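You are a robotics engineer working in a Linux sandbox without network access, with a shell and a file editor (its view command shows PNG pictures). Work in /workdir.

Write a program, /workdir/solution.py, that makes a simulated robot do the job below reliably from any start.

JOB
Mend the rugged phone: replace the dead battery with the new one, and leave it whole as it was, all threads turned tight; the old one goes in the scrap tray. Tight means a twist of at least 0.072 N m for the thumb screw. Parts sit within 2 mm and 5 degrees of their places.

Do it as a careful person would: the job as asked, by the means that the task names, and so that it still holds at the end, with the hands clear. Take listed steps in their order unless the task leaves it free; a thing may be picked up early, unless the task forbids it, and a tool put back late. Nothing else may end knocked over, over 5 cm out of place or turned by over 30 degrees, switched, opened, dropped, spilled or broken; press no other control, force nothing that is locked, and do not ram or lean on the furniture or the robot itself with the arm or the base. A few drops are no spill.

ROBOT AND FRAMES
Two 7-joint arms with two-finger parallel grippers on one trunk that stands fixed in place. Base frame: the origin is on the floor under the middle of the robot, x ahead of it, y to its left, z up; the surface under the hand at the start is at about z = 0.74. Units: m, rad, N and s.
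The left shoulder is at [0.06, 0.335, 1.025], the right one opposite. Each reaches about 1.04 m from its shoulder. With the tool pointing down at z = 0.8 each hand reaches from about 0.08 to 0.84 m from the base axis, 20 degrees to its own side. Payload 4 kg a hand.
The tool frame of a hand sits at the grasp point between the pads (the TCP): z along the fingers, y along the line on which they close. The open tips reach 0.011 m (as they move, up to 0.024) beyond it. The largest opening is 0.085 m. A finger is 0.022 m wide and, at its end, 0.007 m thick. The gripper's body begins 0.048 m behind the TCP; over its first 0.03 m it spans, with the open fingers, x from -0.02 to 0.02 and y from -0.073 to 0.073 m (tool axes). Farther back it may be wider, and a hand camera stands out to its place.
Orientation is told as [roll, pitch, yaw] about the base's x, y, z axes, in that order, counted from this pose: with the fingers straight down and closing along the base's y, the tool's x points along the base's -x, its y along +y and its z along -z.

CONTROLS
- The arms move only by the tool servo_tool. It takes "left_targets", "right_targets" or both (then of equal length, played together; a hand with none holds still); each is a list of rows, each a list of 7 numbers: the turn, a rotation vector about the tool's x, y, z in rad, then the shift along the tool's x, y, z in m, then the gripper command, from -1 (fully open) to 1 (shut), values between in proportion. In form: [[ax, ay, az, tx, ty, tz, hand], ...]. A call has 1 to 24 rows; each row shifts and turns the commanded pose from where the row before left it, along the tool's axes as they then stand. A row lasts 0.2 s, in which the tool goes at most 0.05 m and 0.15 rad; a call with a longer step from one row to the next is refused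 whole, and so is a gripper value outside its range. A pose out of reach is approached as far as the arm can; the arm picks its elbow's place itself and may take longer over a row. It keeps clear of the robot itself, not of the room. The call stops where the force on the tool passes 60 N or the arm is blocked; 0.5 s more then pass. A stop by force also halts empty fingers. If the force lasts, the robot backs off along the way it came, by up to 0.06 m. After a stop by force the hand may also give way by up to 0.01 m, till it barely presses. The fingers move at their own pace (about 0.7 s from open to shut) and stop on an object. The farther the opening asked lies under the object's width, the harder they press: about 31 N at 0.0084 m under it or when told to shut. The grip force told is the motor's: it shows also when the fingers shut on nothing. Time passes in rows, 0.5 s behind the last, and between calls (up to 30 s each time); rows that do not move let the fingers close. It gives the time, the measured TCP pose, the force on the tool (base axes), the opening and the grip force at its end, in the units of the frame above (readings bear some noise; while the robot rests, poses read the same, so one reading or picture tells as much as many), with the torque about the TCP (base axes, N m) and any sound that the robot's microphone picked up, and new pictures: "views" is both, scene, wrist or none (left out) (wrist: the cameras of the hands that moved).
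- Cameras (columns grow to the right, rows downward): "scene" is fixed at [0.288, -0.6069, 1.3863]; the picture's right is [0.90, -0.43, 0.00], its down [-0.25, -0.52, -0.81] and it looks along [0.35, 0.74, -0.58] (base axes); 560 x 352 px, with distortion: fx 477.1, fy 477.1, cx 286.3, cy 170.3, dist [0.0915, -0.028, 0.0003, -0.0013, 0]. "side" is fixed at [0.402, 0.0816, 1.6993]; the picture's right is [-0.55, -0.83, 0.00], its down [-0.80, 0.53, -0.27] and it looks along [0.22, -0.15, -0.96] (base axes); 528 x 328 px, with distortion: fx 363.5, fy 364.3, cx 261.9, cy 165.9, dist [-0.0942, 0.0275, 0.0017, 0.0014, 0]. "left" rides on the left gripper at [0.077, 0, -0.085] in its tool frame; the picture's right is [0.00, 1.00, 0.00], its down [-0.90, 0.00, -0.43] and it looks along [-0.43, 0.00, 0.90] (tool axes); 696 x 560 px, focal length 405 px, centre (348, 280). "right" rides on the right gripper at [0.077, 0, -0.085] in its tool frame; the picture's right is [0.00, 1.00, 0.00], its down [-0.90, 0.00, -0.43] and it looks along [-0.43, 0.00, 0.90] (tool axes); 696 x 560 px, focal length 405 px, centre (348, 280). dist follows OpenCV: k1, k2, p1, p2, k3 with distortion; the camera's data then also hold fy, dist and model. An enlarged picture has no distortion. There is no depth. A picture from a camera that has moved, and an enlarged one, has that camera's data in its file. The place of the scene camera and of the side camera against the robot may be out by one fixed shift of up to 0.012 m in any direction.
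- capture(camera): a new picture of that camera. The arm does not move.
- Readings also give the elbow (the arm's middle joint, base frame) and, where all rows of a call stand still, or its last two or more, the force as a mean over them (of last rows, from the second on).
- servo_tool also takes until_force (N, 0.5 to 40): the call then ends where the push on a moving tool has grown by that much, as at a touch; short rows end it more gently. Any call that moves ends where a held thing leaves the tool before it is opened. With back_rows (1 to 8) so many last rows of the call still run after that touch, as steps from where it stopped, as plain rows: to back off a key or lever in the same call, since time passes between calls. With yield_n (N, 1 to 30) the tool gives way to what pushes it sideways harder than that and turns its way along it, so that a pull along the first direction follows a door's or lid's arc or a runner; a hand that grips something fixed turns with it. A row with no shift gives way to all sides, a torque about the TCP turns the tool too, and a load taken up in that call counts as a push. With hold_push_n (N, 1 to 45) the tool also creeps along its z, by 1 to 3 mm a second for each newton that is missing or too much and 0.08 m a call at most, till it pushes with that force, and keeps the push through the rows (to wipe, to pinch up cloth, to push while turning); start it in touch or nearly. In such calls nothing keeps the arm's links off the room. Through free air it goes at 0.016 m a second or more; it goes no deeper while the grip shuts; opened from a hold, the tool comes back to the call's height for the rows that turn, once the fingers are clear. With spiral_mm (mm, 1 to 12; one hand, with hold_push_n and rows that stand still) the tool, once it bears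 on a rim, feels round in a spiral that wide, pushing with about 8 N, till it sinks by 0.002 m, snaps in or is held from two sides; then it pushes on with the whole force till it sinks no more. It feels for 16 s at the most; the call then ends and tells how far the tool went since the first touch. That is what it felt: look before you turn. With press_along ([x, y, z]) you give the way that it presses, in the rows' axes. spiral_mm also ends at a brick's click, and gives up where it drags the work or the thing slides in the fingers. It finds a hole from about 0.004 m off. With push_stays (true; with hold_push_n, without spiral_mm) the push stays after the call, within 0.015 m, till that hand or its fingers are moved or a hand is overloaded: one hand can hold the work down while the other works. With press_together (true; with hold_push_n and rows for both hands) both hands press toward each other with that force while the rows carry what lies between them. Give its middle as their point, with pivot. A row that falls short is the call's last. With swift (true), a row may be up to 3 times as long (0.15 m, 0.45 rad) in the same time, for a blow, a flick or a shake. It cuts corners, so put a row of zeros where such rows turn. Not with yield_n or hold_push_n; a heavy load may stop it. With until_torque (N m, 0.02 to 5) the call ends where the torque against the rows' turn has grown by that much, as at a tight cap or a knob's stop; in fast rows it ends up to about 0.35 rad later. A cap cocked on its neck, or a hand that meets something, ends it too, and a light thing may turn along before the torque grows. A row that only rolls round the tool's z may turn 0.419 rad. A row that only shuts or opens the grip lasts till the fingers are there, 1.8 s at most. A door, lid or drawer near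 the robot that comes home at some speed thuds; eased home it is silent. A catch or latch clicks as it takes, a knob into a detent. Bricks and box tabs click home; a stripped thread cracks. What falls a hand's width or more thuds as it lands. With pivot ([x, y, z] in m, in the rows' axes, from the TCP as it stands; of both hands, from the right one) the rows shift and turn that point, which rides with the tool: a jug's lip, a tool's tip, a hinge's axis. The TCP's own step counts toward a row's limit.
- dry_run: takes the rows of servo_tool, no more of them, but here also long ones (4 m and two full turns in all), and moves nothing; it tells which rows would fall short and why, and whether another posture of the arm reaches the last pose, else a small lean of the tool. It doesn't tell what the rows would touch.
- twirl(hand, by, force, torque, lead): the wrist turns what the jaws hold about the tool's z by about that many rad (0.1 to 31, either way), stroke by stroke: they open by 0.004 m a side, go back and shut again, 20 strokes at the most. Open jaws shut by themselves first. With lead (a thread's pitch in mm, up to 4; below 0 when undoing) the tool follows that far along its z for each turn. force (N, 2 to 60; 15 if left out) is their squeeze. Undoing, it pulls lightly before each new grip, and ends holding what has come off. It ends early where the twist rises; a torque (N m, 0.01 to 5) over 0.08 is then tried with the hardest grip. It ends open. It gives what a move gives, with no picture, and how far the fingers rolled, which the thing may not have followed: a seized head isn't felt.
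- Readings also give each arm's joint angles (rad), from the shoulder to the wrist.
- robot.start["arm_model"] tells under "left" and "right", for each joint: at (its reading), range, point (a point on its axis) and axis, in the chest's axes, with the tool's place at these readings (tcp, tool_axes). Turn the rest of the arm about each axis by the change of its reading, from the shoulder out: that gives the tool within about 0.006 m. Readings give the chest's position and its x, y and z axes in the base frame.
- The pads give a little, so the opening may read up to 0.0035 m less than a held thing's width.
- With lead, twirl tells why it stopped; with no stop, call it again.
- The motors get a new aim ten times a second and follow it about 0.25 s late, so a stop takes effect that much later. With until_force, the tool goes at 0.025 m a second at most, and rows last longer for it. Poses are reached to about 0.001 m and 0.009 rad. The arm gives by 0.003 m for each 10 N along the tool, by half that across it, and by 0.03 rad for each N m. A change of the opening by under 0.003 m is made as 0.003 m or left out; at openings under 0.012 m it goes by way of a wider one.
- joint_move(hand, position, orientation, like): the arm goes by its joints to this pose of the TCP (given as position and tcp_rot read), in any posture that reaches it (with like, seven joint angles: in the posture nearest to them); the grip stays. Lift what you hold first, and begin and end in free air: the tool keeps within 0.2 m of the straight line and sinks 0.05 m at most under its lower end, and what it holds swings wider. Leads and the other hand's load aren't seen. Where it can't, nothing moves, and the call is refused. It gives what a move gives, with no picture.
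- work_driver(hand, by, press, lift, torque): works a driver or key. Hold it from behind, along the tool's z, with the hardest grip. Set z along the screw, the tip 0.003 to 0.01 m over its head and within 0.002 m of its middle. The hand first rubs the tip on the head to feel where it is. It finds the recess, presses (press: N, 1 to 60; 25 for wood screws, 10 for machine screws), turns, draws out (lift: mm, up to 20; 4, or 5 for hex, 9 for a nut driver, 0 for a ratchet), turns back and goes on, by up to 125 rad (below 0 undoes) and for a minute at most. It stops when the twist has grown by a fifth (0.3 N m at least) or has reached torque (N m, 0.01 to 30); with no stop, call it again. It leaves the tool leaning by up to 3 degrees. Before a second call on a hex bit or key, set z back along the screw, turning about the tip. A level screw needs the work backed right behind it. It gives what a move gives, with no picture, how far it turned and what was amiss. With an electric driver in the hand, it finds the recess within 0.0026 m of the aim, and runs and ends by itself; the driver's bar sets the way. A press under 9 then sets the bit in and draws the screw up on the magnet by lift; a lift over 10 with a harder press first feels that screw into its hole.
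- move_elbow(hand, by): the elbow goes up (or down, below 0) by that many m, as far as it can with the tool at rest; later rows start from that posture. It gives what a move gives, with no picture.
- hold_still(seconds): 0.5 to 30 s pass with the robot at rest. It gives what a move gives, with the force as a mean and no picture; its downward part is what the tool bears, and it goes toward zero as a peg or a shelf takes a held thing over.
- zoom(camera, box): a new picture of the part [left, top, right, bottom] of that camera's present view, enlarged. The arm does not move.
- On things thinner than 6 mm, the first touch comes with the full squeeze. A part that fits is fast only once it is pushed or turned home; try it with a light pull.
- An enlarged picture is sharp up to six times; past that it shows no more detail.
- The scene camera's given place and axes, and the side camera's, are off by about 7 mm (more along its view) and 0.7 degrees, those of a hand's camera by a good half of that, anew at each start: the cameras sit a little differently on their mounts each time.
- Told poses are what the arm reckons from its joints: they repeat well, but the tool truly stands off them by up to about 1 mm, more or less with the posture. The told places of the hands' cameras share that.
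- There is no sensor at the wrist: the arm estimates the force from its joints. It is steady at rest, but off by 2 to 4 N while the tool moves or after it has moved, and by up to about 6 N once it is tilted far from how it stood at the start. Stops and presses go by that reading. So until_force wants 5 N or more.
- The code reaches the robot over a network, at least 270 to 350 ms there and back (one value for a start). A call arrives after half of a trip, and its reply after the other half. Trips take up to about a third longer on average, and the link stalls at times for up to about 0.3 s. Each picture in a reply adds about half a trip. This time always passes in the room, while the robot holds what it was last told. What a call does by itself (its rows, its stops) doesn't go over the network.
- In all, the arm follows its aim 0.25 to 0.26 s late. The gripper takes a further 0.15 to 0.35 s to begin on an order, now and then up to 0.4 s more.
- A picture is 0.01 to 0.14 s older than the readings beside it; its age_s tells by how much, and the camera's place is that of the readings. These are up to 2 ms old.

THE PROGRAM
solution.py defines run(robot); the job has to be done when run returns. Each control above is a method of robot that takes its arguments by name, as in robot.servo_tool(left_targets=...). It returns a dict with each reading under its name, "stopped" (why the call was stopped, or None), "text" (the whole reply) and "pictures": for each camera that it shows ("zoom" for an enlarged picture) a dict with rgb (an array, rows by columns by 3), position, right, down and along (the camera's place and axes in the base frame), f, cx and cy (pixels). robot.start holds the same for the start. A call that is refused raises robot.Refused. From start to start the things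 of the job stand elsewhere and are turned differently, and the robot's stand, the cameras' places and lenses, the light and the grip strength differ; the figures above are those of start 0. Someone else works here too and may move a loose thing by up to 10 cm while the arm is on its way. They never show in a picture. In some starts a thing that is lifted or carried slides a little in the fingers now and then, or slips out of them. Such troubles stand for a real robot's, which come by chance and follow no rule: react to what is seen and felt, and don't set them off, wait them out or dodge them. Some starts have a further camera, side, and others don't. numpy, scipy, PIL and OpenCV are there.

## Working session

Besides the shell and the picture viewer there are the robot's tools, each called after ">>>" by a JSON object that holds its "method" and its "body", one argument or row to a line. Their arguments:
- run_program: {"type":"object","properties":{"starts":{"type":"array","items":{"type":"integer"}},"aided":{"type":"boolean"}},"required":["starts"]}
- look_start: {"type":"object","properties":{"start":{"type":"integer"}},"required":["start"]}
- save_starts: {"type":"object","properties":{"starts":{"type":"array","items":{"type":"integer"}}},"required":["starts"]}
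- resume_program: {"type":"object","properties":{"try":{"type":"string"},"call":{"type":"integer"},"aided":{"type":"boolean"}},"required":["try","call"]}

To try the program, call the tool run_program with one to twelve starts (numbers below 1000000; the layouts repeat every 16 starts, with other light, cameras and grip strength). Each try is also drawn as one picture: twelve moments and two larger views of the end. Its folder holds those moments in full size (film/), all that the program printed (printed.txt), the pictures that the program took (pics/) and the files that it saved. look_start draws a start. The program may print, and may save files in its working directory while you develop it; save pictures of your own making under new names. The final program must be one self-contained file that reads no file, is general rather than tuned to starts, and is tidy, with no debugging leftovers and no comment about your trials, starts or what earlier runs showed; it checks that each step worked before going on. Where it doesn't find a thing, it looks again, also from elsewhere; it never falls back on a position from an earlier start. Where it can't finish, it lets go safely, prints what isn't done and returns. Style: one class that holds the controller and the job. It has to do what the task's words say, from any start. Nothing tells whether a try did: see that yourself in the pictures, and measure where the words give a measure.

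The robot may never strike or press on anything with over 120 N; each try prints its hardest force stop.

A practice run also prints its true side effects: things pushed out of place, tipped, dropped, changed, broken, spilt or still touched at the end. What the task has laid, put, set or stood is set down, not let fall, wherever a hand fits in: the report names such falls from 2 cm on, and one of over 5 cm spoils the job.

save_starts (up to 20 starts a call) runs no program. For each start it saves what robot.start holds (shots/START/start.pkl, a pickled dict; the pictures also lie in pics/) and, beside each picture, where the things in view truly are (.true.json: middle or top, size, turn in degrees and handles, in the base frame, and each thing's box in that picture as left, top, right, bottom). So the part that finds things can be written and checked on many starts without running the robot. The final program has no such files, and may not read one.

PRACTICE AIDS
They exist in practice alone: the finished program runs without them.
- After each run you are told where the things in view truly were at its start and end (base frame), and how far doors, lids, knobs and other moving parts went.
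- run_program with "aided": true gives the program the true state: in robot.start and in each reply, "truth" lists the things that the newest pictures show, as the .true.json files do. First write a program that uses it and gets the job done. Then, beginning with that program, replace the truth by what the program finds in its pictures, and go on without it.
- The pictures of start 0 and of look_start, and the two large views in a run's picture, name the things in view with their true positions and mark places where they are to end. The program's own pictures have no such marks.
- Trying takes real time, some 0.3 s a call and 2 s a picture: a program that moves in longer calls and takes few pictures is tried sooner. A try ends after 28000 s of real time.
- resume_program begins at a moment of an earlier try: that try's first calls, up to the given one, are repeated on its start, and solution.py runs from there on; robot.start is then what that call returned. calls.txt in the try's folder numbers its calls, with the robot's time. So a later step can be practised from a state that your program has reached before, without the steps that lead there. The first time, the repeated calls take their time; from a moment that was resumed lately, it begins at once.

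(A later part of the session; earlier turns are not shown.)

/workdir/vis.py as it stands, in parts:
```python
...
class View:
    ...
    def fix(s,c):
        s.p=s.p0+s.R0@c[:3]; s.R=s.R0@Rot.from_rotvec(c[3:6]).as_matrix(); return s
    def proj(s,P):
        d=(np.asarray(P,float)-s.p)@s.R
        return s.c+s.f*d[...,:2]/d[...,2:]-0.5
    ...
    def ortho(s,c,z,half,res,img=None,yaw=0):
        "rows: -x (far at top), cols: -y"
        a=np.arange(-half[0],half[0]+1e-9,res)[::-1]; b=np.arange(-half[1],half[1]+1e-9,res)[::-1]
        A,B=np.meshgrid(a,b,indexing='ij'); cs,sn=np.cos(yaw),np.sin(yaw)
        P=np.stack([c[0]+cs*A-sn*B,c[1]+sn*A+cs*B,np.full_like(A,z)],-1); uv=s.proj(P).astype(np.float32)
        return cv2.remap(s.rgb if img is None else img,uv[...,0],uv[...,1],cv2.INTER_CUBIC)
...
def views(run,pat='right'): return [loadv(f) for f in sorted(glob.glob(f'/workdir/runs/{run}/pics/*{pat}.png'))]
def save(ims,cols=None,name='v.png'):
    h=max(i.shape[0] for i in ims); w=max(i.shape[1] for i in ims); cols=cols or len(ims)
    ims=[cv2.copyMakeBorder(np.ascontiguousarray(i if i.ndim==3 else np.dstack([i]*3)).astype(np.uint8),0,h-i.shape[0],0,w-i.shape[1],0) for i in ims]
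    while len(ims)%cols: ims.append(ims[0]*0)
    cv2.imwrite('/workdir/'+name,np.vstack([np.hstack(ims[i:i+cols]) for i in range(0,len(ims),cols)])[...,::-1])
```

View /workdir/v.png

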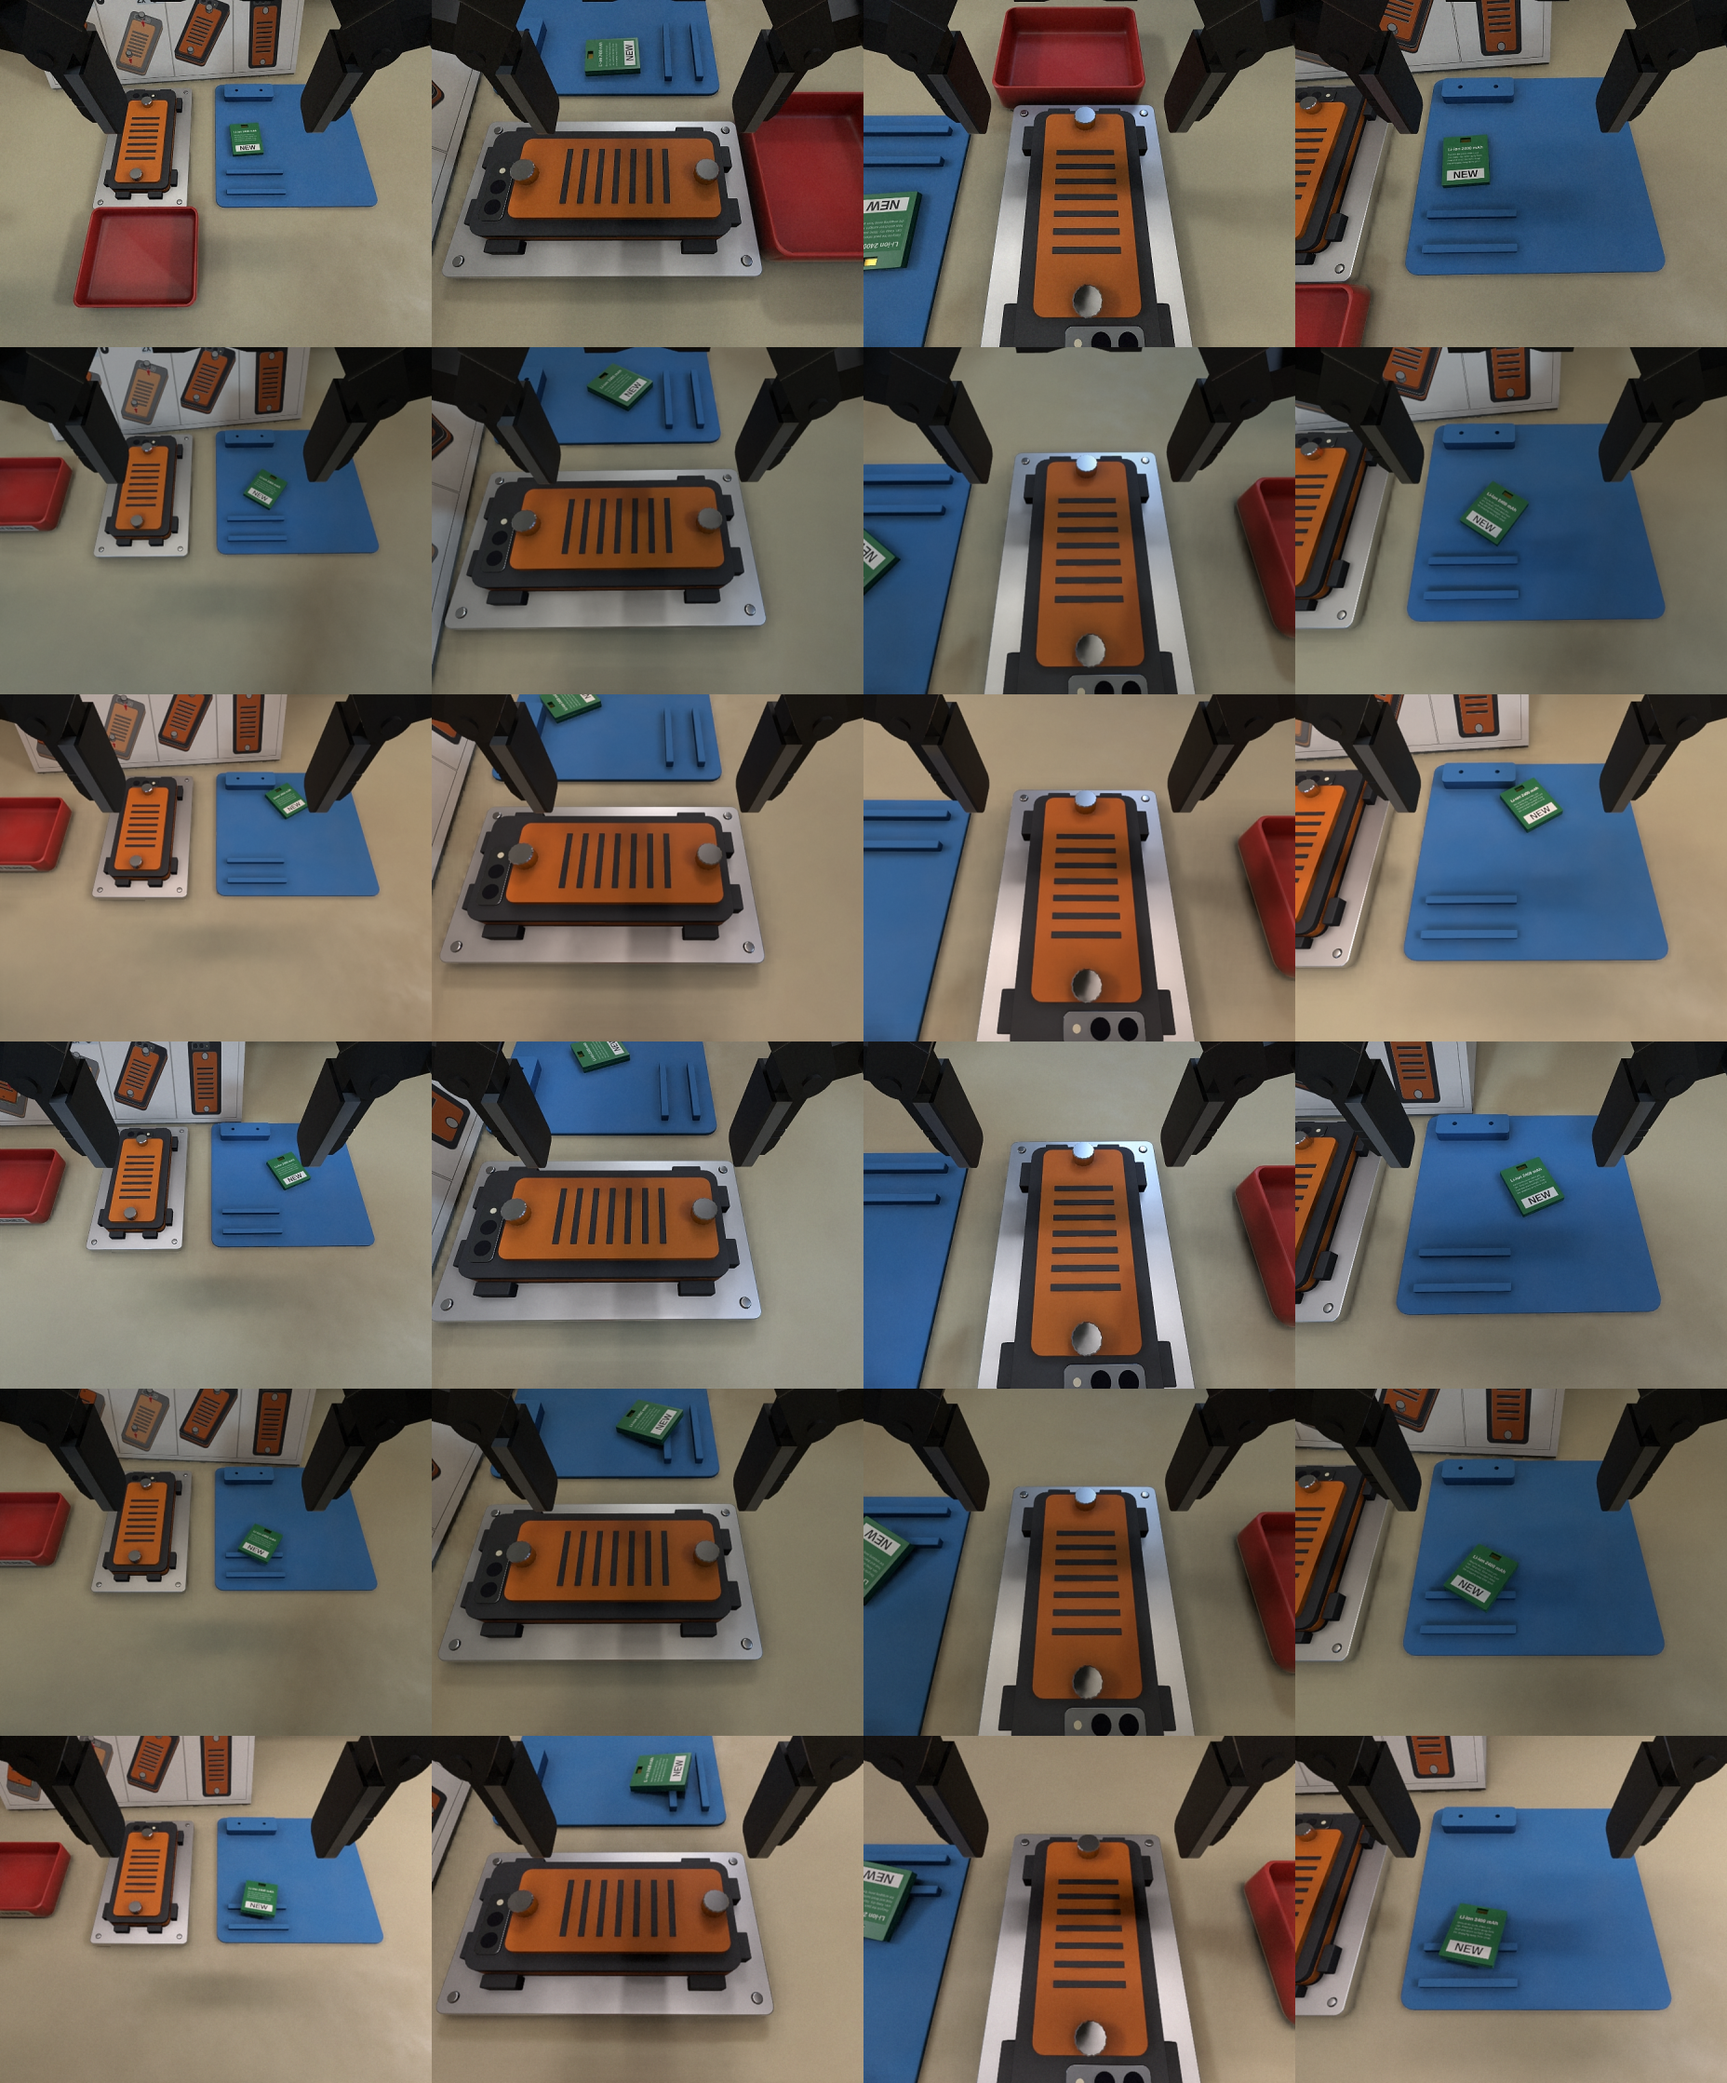

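```bash
cd /workdir; cat >> vis.py <<'E'
def rz(a): return Rot.from_rotvec([0,0,a]).as_matrix()
def chroma(rgb):
    f=cv2.GaussianBlur(rgb.astype(np.float32),(0,0),0.8)
    return f/(f.sum(-1,keepdims=True)+12)
def rect(cx,cy,lx,ly,z,step=0.002,trim=0.0008,sides='nswe'):
    "points and outward normals"
    P=[];N=[]
    for key,n,half,run in (('n',(1,0),lx/2,ly),('s',(-1,0),lx/2,ly),('w',(0,1),ly/2,lx),('e',(0,-1),ly/2,lx)):
        if key not in sides: continue
        L=run-2*trim; t=np.linspace(-L/2,L/2,max(2,int(L/step)+1)); n=np.array([*n,0.]); tang=np.array([-n[1],n[0],0])
        P.append(np.array([cx,cy,z])+n*half+t[:,None]*tang); N.append(np.tile(n,(len(t),1)))
    return np.vstack(P),np.vstack(N)
def circ(cx,cy,r,z,n=24):
    a=np.arange(n)*2*np.pi/n; N=np.stack([np.cos(a),np.sin(a),0*a],1); return np.array([cx,cy,z])+r*N,N
def join(*m): return np.vstack([a[0] for a in m]),np.vstack([a[1] for a in m])
def measure(v,img,P,N,R,t,reach,sign=1):
    "img falls going outward when sign=+1"
    W=P@R.T+t; uv=v.proj(W); T=np.cross([0,0,1.],N)@R.T
    tg=v.proj(W+T*1e-4)-uv; tg/=np.linalg.norm(tg,axis=1,keepdims=True)
    n=np.stack([tg[:,1],-tg[:,0]],1); n*=np.sign(((v.proj(W+N@R.T*1e-4)-uv)*n).sum(1))[:,None]
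    s=np.arange(-reach-2,reach+2.01,0.5)
    q=uv[:,None,None]+s[None,:,None,None]*n[:,None,None]+np.array([-1.,0,1])[None,None,:,None]*tg[:,None,None]
    prof=map_coordinates(img,[q[...,1],q[...,0]],order=1,mode='nearest').mean(2)
    d=-(prof[:,4:]-prof[:,:-4]); d=d*sign if sign else abs(d); s=s[2:-2]
    k=np.argmax(d[:,2:-2],1)+2; i=np.arange(len(k)); a,b,c=d[i,k-1],d[i,k],d[i,k+1]
    off=s[k]+0.25*np.clip((a-c)/np.minimum(a-2*b+c,-1e-9),-2,2)
    h,w=img.shape; ok=(b>=a)&(b>=c)&(uv[:,0]>4)&(uv[:,0]<w-5)&(uv[:,1]>4)&(uv[:,1]<h-5)
    return uv+off[:,None]*n,n,b*ok
E
cat > cal0.py <<'E'
from vis import *
def stripes(c=0,L=0.040,w=0.004,pitch=0.010,z=0): return join(*[rect(c+i*pitch,0,w,L,z,step=0.002) for i in range(-3,4)])
def orange(v):
    c=chroma(v.rgb); return (c[...,0]>0.5)&(c[...,1]>0.23)&(c[...,1]>c[...,2]*1.35)
def coarse(v,C):
    m=v.ortho(C,0.775,(0.06,0.04),0.0005,orange(v).astype(np.float32))
    t=np.ones((157,93),np.float32)
    for i in range(-3,4): t[78+i*20-4:78+i*20+4,6:87]=0
    r=cv2.matchTemplate(m,t,cv2.TM_CCOEFF_NORMED); _,sc,_,(j,i)=cv2.minMaxLoc(r)
    return np.array([C[0]+0.06-(i+78)*0.0005,C[1]+0.04-(j+46)*0.0005,0.775]),sc
def fit1(v,t,model):
    P,N=model; img=v.rgb[...,0].astype(np.float32); x=np.r_[0,0,0,t]
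    for reach in (3,3,2,2):
        e,n,b=measure(v,img,P,N,Rot.from_rotvec(x[:3]).as_matrix(),x[3:],reach,-1); ok=b>0.35*np.median(b)
        f=lambda x:((v.proj(P[ok]@Rot.from_rotvec(x[:3]).as_matrix().T+x[3:])-e[ok])*n[ok]).sum(1)
        x=least_squares(f,x,loss='soft_l1',f_scale=0.3,x_scale=[.01]*3+[.001]*3).x
    return x,e,n,ok,f(x)
TRUE={0:(0.669,-0.02),1:(0.619,-0.02),2:(0.669,0.03),4:(0.719,-0.07),7:(0.619,-0.02),8:(0.619,-0.07)}
if __name__=='__main__':
  for s,C in TRUE.items():
    V=views(f'016_start{s}'); V=V[3:9]; obs=[]
    for v in V:
        t,sc=coarse(v,C); x,e,n,ok,r=fit1(v,t,stripes()); obs.append((e,n,ok))
        if s==0: print(round(sc,2),x,ok.mean(),r.std())
    P0,N0=stripes(); idx=np.round(P0[:,0]/0.01)
    def res(q,per=False):
        P=P0.copy(); P[:,0]+=idx*q[9]; P[:,0]+=N0[:,0]*q[10]; P[:,1]+=N0[:,1]*q[11]
        W=P@rz(q[8]).T+[q[6],q[7],0.775]
        out=[((v.fix(q[:6]).proj(W[ok])-e[ok])*n[ok]).sum(1) for v,(e,n,ok) in zip(V,obs)]
        return out if per else np.concatenate(out)
    q=least_squares(res,np.r_[np.zeros(6),C,0,0,0,0],loss='soft_l1',f_scale=0.3,x_scale=[.001]*3+[.003]*3+[.001,.001,.003,1e-4,1e-4,1e-4]).x
    print(s,'cam',q[:3]*1e3,np.degrees(q[3:6]),'obj',(q[6:8]-C)*1e3,np.degrees(q[8]).round(2),'geo',q[9:]*1e3,[round(r.std(),2) for r in res(q,True)])
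    np.save(f'fix{s}.npy',q[:6])
E
python3 cal0.py
```

```text
0.48 [-0.0712 -0.0951 -0.0345  0.6747 -0.0205  0.7796] 0.8571428571428571 0.2974516798508705
0.5 [-0.002  -0.0067  0.0054  0.6511 -0.0213  0.7859] 0.7792207792207793 0.13356492240418444
0.49 [ 0.1316 -0.0311  0.0264  0.6792 -0.0128  0.7857] 0.8571428571428571 0.5082746641028165
0.51 [ 0.0031 -0.0018  0.0067  0.6661 -0.0225  0.7867] 0.7694805194805194 0.14600413150964792
0.49 [-0.1251 -0.0317 -0.0114  0.6779 -0.0269  0.786 ] 0.8571428571428571 0.46751124770556773
0.5 [ 0.1109 -0.0501  0.0424  0.6563 -0.0139  0.7836] 0.8571428571428571 0.5045966921704094
0 cam [-121.2425 -124.4035 -144.2342] [-19.4674  16.6437 -14.9205] obj [24.2034 58.3243] 23.96 geo [12.5472  2.2589 25.7963] [np.float64(14.61), np.float64(42.11), np.float64(2.38), np.float64(14.46), np.float64(14.79), np.float64(3.3)]
1 cam [51.6569 10.9478 43.6759] [  5.09   -20.998   -1.9915] obj [-4.6565  1.0035] -4.6 geo [-2.8578 -0.611  -6.117 ] [np.float64(23.27), np.float64(10.66), np.float64(11.67), np.float64(15.44), np.float64(24.09), np.float64(3.42)]
2 cam [-17.8034 -63.5238  21.2961] [-25.0587   4.2321  -9.2553] obj [17.7548  7.172 ] 13.47 geo [0.3832 0.0043 2.0827] [np.float64(14.4), np.float64(29.65), np.float64(6.46), np.float64(9.81), np.float64(9.41), np.float64(6.0)]
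4 cam [90.6048 18.6604 32.6872] [  6.3834 -27.4076   4.9992] obj [ 8.3457 -1.3482] -13.28 geo [-1.7017 -0.4447 -2.6789] [np.float64(9.15), np.float64(16.21), np.float64(11.88), np.float64(26.42), np.float64(22.15), np.float64(5.25)]
7 cam [  2.3599 -83.8481  19.3298] [-26.6355   2.5012  -5.8335] obj [4.7829 6.5804] 11.09 geo [ 0.7    -0.0364 13.492 ] [np.float64(18.84), np.float64(33.75), np.float64(2.68), np.float64(27.94), np.float64(6.93), np.float64(4.86)]
8 cam [3.2808 0.7012 4.5792] [ 0.6129 -0.9168  0.93  ] obj [-19.5557  -0.255 ] -1.19 geo [0.1838 0.0595 0.0269] [np.float64(1.82), np.float64(1.95), np.float64(2.03), np.float64(2.12), np.float64(1.32), np.float64(1.47)]
```

```bash
cd /workdir && ls && cat lib.py && cat vis.py && cat cal0.py && cat mont.py && tail -5 runs/015_start0/calls.txt | cut -c1-300
```

```text
__pycache__
cal0.py
fix0.npy
fix1.npy
fix2.npy
fix4.npy
fix7.npy
fix8.npy
lib.py
m_scene.png
m_side.png
mont.py
pics
runs
shots
show_truth.py
solution.py
start0
tri.py
v.png
vis.py
import numpy as np, cv2, pickle, json
from scipy.spatial.transform import Rotation as Rot
np.set_printoptions(precision=4,suppress=True,linewidth=160)
R0=np.diag([-1.,1.,-1.])
def ori(roll=0,pitch=0,yaw=0): return Rot.from_euler('xyz',[roll,pitch,yaw]).as_matrix()@R0
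def g_of(w): return float(np.clip(1-2*w/0.085,-1,1))
def ext(w): return float(np.interp(w,[0,.008,.016,.03,.045,.055,.065,.075,.085],[.0238,.024,.0241,.0233,.0214,.0197,.0174,.0144,.0107]))
class A:
    def __init__(s,robot,g=None):
        s.r=robot; s.last=robot.start; s.n=0
        s.g={h:g_of(s.last[h+'_width']) for h in('left','right')} if 'left_width' in s.last else {}
        if g is not None: s.g['right']=g
        s.c={h:s.pose(h) for h in('left','right')}
        s.truth(s.last)
    def pose(s,h='right'):
        return np.array(s.last[h+'_position']), ori(*s.last[h+'_tcp_rot'])
    def log(s,tag,h='right'):
        r=s.last
        extra=[l[:150] for l in r["text"].split("\n") if not l.startswith(("left_","right_","chest","clock","stopped","right joints","left joints"))]
        print(f"[{s.n}] {tag} t={r['clock']} p={r[h+'_position']} r={r[h+'_tcp_rot']} F={r[h+'_wrist_force']} T={r[h+'_ft_torque']} w={r[h+'_width']} gf={r[h+'_gripper_force']} {(r['stopped'] or '')[:75]}",extra or '')
    def call(s,name,h='right',tag='',**k):
        r=getattr(s.r,name)(**k); s.n+=1
        if 'right_position' in r and name not in('capture','zoom'):
            s.last=r; s.log(tag or name,h)
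        s.truth(r)
        return r
    def send(s,rows,h='right',tag='',**k):
        p,R=s.c[h]; q,Q=p,R; out=[]
        for row in rows:
            p=p+R@np.array(row[3:6]); R=R@Rot.from_rotvec(row[:3]).as_matrix()
            if not any(row[:6]): out.append(row); continue
            rv=np.round(Rot.from_matrix(Q.T@R).as_rotvec(),4); d=np.round(Q.T@(p-q),4)
            if not any(row[:2]): rv[:2]=0
            q=q+Q@d; Q=Q@Rot.from_rotvec(rv).as_matrix(); out.append([*map(float,rv),*map(float,d),row[6]])
        rows=out
        while rows:
            part,rows=rows[:24],rows[24:]
            r=s.call('servo_tool',h,tag,**{h+'_targets':part},**k)
            p,R=s.c[h]
            for row in part:
                p=p+R@np.array(row[3:6]); R=R@Rot.from_rotvec(row[:3]).as_matrix()
            s.c[h]=(p,R)
            if r['stopped'] or 'out of reach' in r['text'] or 'hold_push_n' in k or 'yield_n' in k:
                s.c[h]=s.pose(h)
            if r['stopped']: break
        return r
    def rows(s,p0,R0_,p1,R1,g,step=0.04,rstep=0.14):
        rv=Rot.from_matrix(R0_.T@R1).as_rotvec()
        n=max(1,int(np.ceil(max(np.linalg.norm(p1-p0)/step,np.linalg.norm(rv)/rstep))))
        out=[];R=R0_
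        for i in range(n):
            d=R.T@((p1-p0)/n)
            out.append([*map(float,rv/n),*map(float,d),g])
            R=R@Rot.from_rotvec(rv/n).as_matrix()
        return out
    def move(s,p,R=None,w=None,h='right',step=0.04,still=0,tag='move',**k):
        p0,Rc=s.c[h]
        if R is None: R=Rc
        if w is not None: s.g[h]=g_of(w)
        rows=s.rows(p0,Rc,np.array(p,float),R,s.g[h],step)+[[0,0,0,0,0,0,s.g[h]]]*still
        return s.send(rows,h,tag,**k)
    def settle(s,p,R=None,h='right',tol=0.0003,n=3,**k):
        s.move(p,R,h=h,**k)
        for i in range(n):
            e=np.array(p)-s.pose(h)[0]
            if np.linalg.norm(e[:2])<tol: break
            s.move(s.c[h][0]+e*0.8,h=h,tag='trim')
    def rel(s,d,**k):
        return s.move(s.c[k.get('h','right')][0]+np.array(d),**k)
    def roll(s,by,lead=0,h='right',step=0.41,**k):
        n=int(np.ceil(abs(by)/step))
        return s.send([[0,0,by/n,0,0,lead*by/n/(2*np.pi),s.g[h]]]*n,h,f'roll {by}',**k)
    def grip(s,w,h='right',**k):
        s.g[h]=g_of(w)
        return s.send([[0,0,0,0,0,0,s.g[h]]],h,f'grip {w}',**k)
    def cap(s,c='right'):
        r=s.call('capture',camera=c); return r['pictures'][c]
    def zoom(s,box,c='right'):
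        r=s.call('zoom',camera=c,box=[int(b) for b in box]); return r['pictures']['zoom']
    def truth(s,r):
        if r.get('truth'): s.tr=r['truth']
    def ptruth(s,*names):
        for t in s.tr:
            if names and not any(n in t['name'] for n in names): continue
            if t['name'] in('leaflet','fix scrap','scrap tray') and not names: continue
            print('    ',*[v for k,v in t.items() if k!='box'])
def proj(pic,P):
    d=np.asarray(P,float)-pic['position']
    z=d@np.array(pic['along'])
    return np.stack([pic['cx']+pic['f']*(d@np.array(pic['right']))/z,pic['cy']+pic['f']*(d@np.array(pic['down']))/z],-1)
def back(pic,uv,z):
    uv=np.asarray(uv,float)
    d=np.array(pic['along'])+np.multiply.outer((uv[...,0]-pic['cx'])/pic['f'],pic['right'])+np.multiply.outer((uv[...,1]-pic['cy'])/pic['f'],pic['down'])
    return np.array(pic['position'])+d*((z-pic['position'][2])/d[...,2])[...,None]
def load(path):
    j=json.load(open(path[:-4]+'.json')); j['rgb']=cv2.imread(path)[...,::-1].copy()
    for k in('position','right','down','along'): j[k]=np.array(j[k])
    return j
SH=np.array([0.06,-0.335,1.025])
def lean_ori(yaw,lean): return ori(0,-lean,yaw)
def tcp_for(P,yaw,lean,w):
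    "P: point on the grip line, level with the lowest corner of the finger tips"
    R=lean_ori(yaw,lean)
    tip=np.array(P,float)+[0,0,0.011*abs(np.sin(lean))]
    return tip-R[:,2]*ext(w)-np.array([np.cos(yaw),np.sin(yaw),0])*0.003*np.tan(lean),R
def reach(p,R): return np.linalg.norm(p-R[:,2]*0.3095-SH)
def swing(a,centre,by,rise=0,step=0.15,pre=(),h='right',**k):
    n=int(np.ceil(abs(by)/step)); p,R=a.c[h]; rows=list(pre); Z=Rot.from_rotvec([0,0,by/n]).as_matrix()
    c=np.array([centre[0],centre[1],0])
    for i in range(n):
        p1=c+Z@(p-c)+[0,0,rise/n]
        rows.append([*map(float,R.T@[0,0,by/n]),*map(float,R.T@(p1-p)),a.g[h]]); p,R=p1,Z@R
    return a.send(rows,h,f'swing {by:.2f}',**k)

def yawto(a,p,yaw0,lean0,yaw1,lean1,w=None,h='right'):
    if w is not None: a.g[h]=g_of(w)
    p0,R=a.c[h]; n=max(1,int(np.ceil(max(abs(yaw1-yaw0)/0.35,abs(lean1-lean0)/0.1,np.linalg.norm(np.array(p)-p0)/0.05)))); rows=[]; q=p0
    for i in range(1,n+1):
        t=i/n; R1=lean_ori(yaw0+(yaw1-yaw0)*t,lean0+(lean1-lean0)*t); q1=p0+(np.array(p)-p0)*t
        rows.append([*map(float,Rot.from_matrix(R.T@R1).as_rotvec()),*map(float,R.T@(q1-q)),a.g[h]]); q,R=q1,R1
    return a.send(rows,h,'yawto',swift=True)
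def view(a,C,yaw0,yaw,hgt,lean=0,lean0=0,w=0.085):
    "camera axis through C, camera hgt above it"
    R=lean_ori(yaw,lean); al=R@np.array([-0.43,0,0.903]); cam=np.array(C)-al*hgt/-al[2]
    yawto(a,cam-R@np.array([0.077,0,-0.085]),yaw0,lean0,yaw,lean,w=w)
    a.send([[0,0,0,0,0,0,a.g['right']]])
    return a.cap()
import numpy as np, cv2, json, glob
from scipy.spatial.transform import Rotation as Rot
from scipy.optimize import least_squares
from scipy.ndimage import map_coordinates
np.set_printoptions(precision=4,suppress=True,linewidth=160)
class View:
    def __init__(s,pic,fix=np.zeros(6)):
        s.rgb=np.asarray(pic['rgb']); s.f=pic['f']; s.c=np.array([pic['cx'],pic['cy']])
        s.p0=np.array(pic['position'],float)
        u,_,vt=np.linalg.svd(np.array([pic['right'],pic['down'],pic['along']]).T); s.R0=u@vt
        s.fix(fix)
    def fix(s,c):
        s.p=s.p0+s.R0@c[:3]; s.R=s.R0@Rot.from_rotvec(c[3:6]).as_matrix(); return s
    def proj(s,P):
        d=(np.asarray(P,float)-s.p)@s.R
        return s.c+s.f*d[...,:2]/d[...,2:]-0.5
    def ray(s,uv):
        uv=(np.asarray(uv,float)+0.5-s.c)/s.f
        return np.concatenate([uv,np.ones_like(uv[...,:1])],-1)@s.R.T
    def back(s,uv,z):
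        d=s.ray(uv); return s.p+d*((z-s.p[2])/d[...,2:])
    def ortho(s,c,z,half,res,img=None,yaw=0):
        "rows: -x (far at top), cols: -y"
        a=np.arange(-half[0],half[0]+1e-9,res)[::-1]; b=np.arange(-half[1],half[1]+1e-9,res)[::-1]
        A,B=np.meshgrid(a,b,indexing='ij'); cs,sn=np.cos(yaw),np.sin(yaw)
        P=np.stack([c[0]+cs*A-sn*B,c[1]+sn*A+cs*B,np.full_like(A,z)],-1); uv=s.proj(P).astype(np.float32)
        return cv2.remap(s.rgb if img is None else img,uv[...,0],uv[...,1],cv2.INTER_CUBIC)
def loadv(path,fix=np.zeros(6)):
    j=json.load(open(path[:-4]+'.json')); j['rgb']=cv2.imread(path)[...,::-1].copy(); return View(j,fix)
def views(run,pat='right'): return [loadv(f) for f in sorted(glob.glob(f'/workdir/runs/{run}/pics/*{pat}.png'))]
def save(ims,cols=None,name='v.png'):
    h=max(i.shape[0] for i in ims); w=max(i.shape[1] for i in ims); cols=cols or len(ims)
    ims=[cv2.copyMakeBorder(np.ascontiguousarray(i if i.ndim==3 else np.dstack([i]*3)).astype(np.uint8),0,h-i.shape[0],0,w-i.shape[1],0) for i in ims]
    while len(ims)%cols: ims.append(ims[0]*0)
    cv2.imwrite('/workdir/'+name,np.vstack([np.hstack(ims[i:i+cols]) for i in range(0,len(ims),cols)])[...,::-1])
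def rz(a): return Rot.from_rotvec([0,0,a]).as_matrix()
def chroma(rgb):
    f=cv2.GaussianBlur(rgb.astype(np.float32),(0,0),0.8)
    return f/(f.sum(-1,keepdims=True)+12)
def rect(cx,cy,lx,ly,z,step=0.002,trim=0.0008,sides='nswe'):
    "points and outward normals"
    P=[];N=[]
    for key,n,half,run in (('n',(1,0),lx/2,ly),('s',(-1,0),lx/2,ly),('w',(0,1),ly/2,lx),('e',(0,-1),ly/2,lx)):
        if key not in sides: continue
        L=run-2*trim; t=np.linspace(-L/2,L/2,max(2,int(L/step)+1)); n=np.array([*n,0.]); tang=np.array([-n[1],n[0],0])
        P.append(np.array([cx,cy,z])+n*half+t[:,None]*tang); N.append(np.tile(n,(len(t),1)))
    return np.vstack(P),np.vstack(N)
def circ(cx,cy,r,z,n=24):
    a=np.arange(n)*2*np.pi/n; N=np.stack([np.cos(a),np.sin(a),0*a],1); return np.array([cx,cy,z])+r*N,N
def join(*m): return np.vstack([a[0] for a in m]),np.vstack([a[1] for a in m])
def measure(v,img,P,N,R,t,reach,sign=1):
    "img falls going outward when sign=+1"
    W=P@R.T+t; uv=v.proj(W); T=np.cross([0,0,1.],N)@R.T
    tg=v.proj(W+T*1e-4)-uv; tg/=np.linalg.norm(tg,axis=1,keepdims=True)
    n=np.stack([tg[:,1],-tg[:,0]],1); n*=np.sign(((v.proj(W+N@R.T*1e-4)-uv)*n).sum(1))[:,None]
    s=np.arange(-reach-2,reach+2.01,0.5)
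    q=uv[:,None,None]+s[None,:,None,None]*n[:,None,None]+np.array([-1.,0,1])[None,None,:,None]*tg[:,None,None]
    prof=map_coordinates(img,[q[...,1],q[...,0]],order=1,mode='nearest').mean(2)
    d=-(prof[:,4:]-prof[:,:-4]); d=d*sign if sign else abs(d); s=s[2:-2]
    k=np.argmax(d[:,2:-2],1)+2; i=np.arange(len(k)); a,b,c=d[i,k-1],d[i,k],d[i,k+1]
    off=s[k]+0.25*np.clip((a-c)/np.minimum(a-2*b+c,-1e-9),-2,2)
    h,w=img.shape; ok=(b>=a)&(b>=c)&(uv[:,0]>4)&(uv[:,0]<w-5)&(uv[:,1]>4)&(uv[:,1]<h-5)
    return uv+off[:,None]*n,n,b*ok
from vis import *
def stripes(c=0,L=0.040,w=0.004,pitch=0.010,z=0): return join(*[rect(c+i*pitch,0,w,L,z,step=0.002) for i in range(-3,4)])
def orange(v):
    c=chroma(v.rgb); return (c[...,0]>0.5)&(c[...,1]>0.23)&(c[...,1]>c[...,2]*1.35)
def coarse(v,C):
    m=v.ortho(C,0.775,(0.06,0.04),0.0005,orange(v).astype(np.float32))
    t=np.ones((157,93),np.float32)
    for i in range(-3,4): t[78+i*20-4:78+i*20+4,6:87]=0
    r=cv2.matchTemplate(m,t,cv2.TM_CCOEFF_NORMED); _,sc,_,(j,i)=cv2.minMaxLoc(r)
    return np.array([C[0]+0.06-(i+78)*0.0005,C[1]+0.04-(j+46)*0.0005,0.775]),sc
def fit1(v,t,model):
    P,N=model; img=v.rgb[...,0].astype(np.float32); x=np.r_[0,0,0,t]
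    for reach in (3,3,2,2):
        e,n,b=measure(v,img,P,N,Rot.from_rotvec(x[:3]).as_matrix(),x[3:],reach,-1); ok=b>0.35*np.median(b)
        f=lambda x:((v.proj(P[ok]@Rot.from_rotvec(x[:3]).as_matrix().T+x[3:])-e[ok])*n[ok]).sum(1)
        x=least_squares(f,x,loss='soft_l1',f_scale=0.3,x_scale=[.01]*3+[.001]*3).x
    return x,e,n,ok,f(x)
TRUE={0:(0.669,-0.02),1:(0.619,-0.02),2:(0.669,0.03),4:(0.719,-0.07),7:(0.619,-0.02),8:(0.619,-0.07)}
if __name__=='__main__':
  for s,C in TRUE.items():
    V=views(f'016_start{s}'); V=V[3:9]; obs=[]
    for v in V:
        t,sc=coarse(v,C); x,e,n,ok,r=fit1(v,t,stripes()); obs.append((e,n,ok))
        if s==0: print(round(sc,2),x,ok.mean(),r.std())
    P0,N0=stripes(); idx=np.round(P0[:,0]/0.01)
    def res(q,per=False):
        P=P0.copy(); P[:,0]+=idx*q[9]; P[:,0]+=N0[:,0]*q[10]; P[:,1]+=N0[:,1]*q[11]
        W=P@rz(q[8]).T+[q[6],q[7],0.775]
        out=[((v.fix(q[:6]).proj(W[ok])-e[ok])*n[ok]).sum(1) for v,(e,n,ok) in zip(V,obs)]
        return out if per else np.concatenate(out)
    q=least_squares(res,np.r_[np.zeros(6),C,0,0,0,0],loss='soft_l1',f_scale=0.3,x_scale=[.001]*3+[.003]*3+[.001,.001,.003,1e-4,1e-4,1e-4]).x
    print(s,'cam',q[:3]*1e3,np.degrees(q[3:6]),'obj',(q[6:8]-C)*1e3,np.degrees(q[8]).round(2),'geo',q[9:]*1e3,[round(r.std(),2) for r in res(q,True)])
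    np.save(f'fix{s}.npy',q[:6])
import cv2,numpy as np,sys
fs=sys.argv[1:]
a=[cv2.imread(f) for f in fs]
a=[x[::-1,::-1] if x.shape[0]==560 else cv2.copyMakeBorder(x,0,560-x.shape[0],0,696-x.shape[1],0) for x in a]
if len(a)>1 and len(a)%2: a.append(a[0]*0)
cv2.imwrite('/workdir/v.png',a[0] if len(a)==1 else np.vstack([np.hstack(a[i:i+2]) for i in range(0,len(a),2)]))
164 344.7 s servo_tool
165 345.0 s capture
166 350.4 s servo_tool
167 351.4 s servo_tool
168 351.8 s capture
```

```bash
cd /workdir && cat > t1.py <<'E'
from vis import *
V=views('016_start0')
ims=[v.ortho((0.669,-0.02),0.775,(0.075,0.04),0.0002) for v in V[4:8]]
save(ims)
E
python3 t1.py; python3 mont.py runs/015_start0/pics/{194,198,201,205}_right.png; cp v.png v2.png; python3 t1.py
```

```text
(no output)
```

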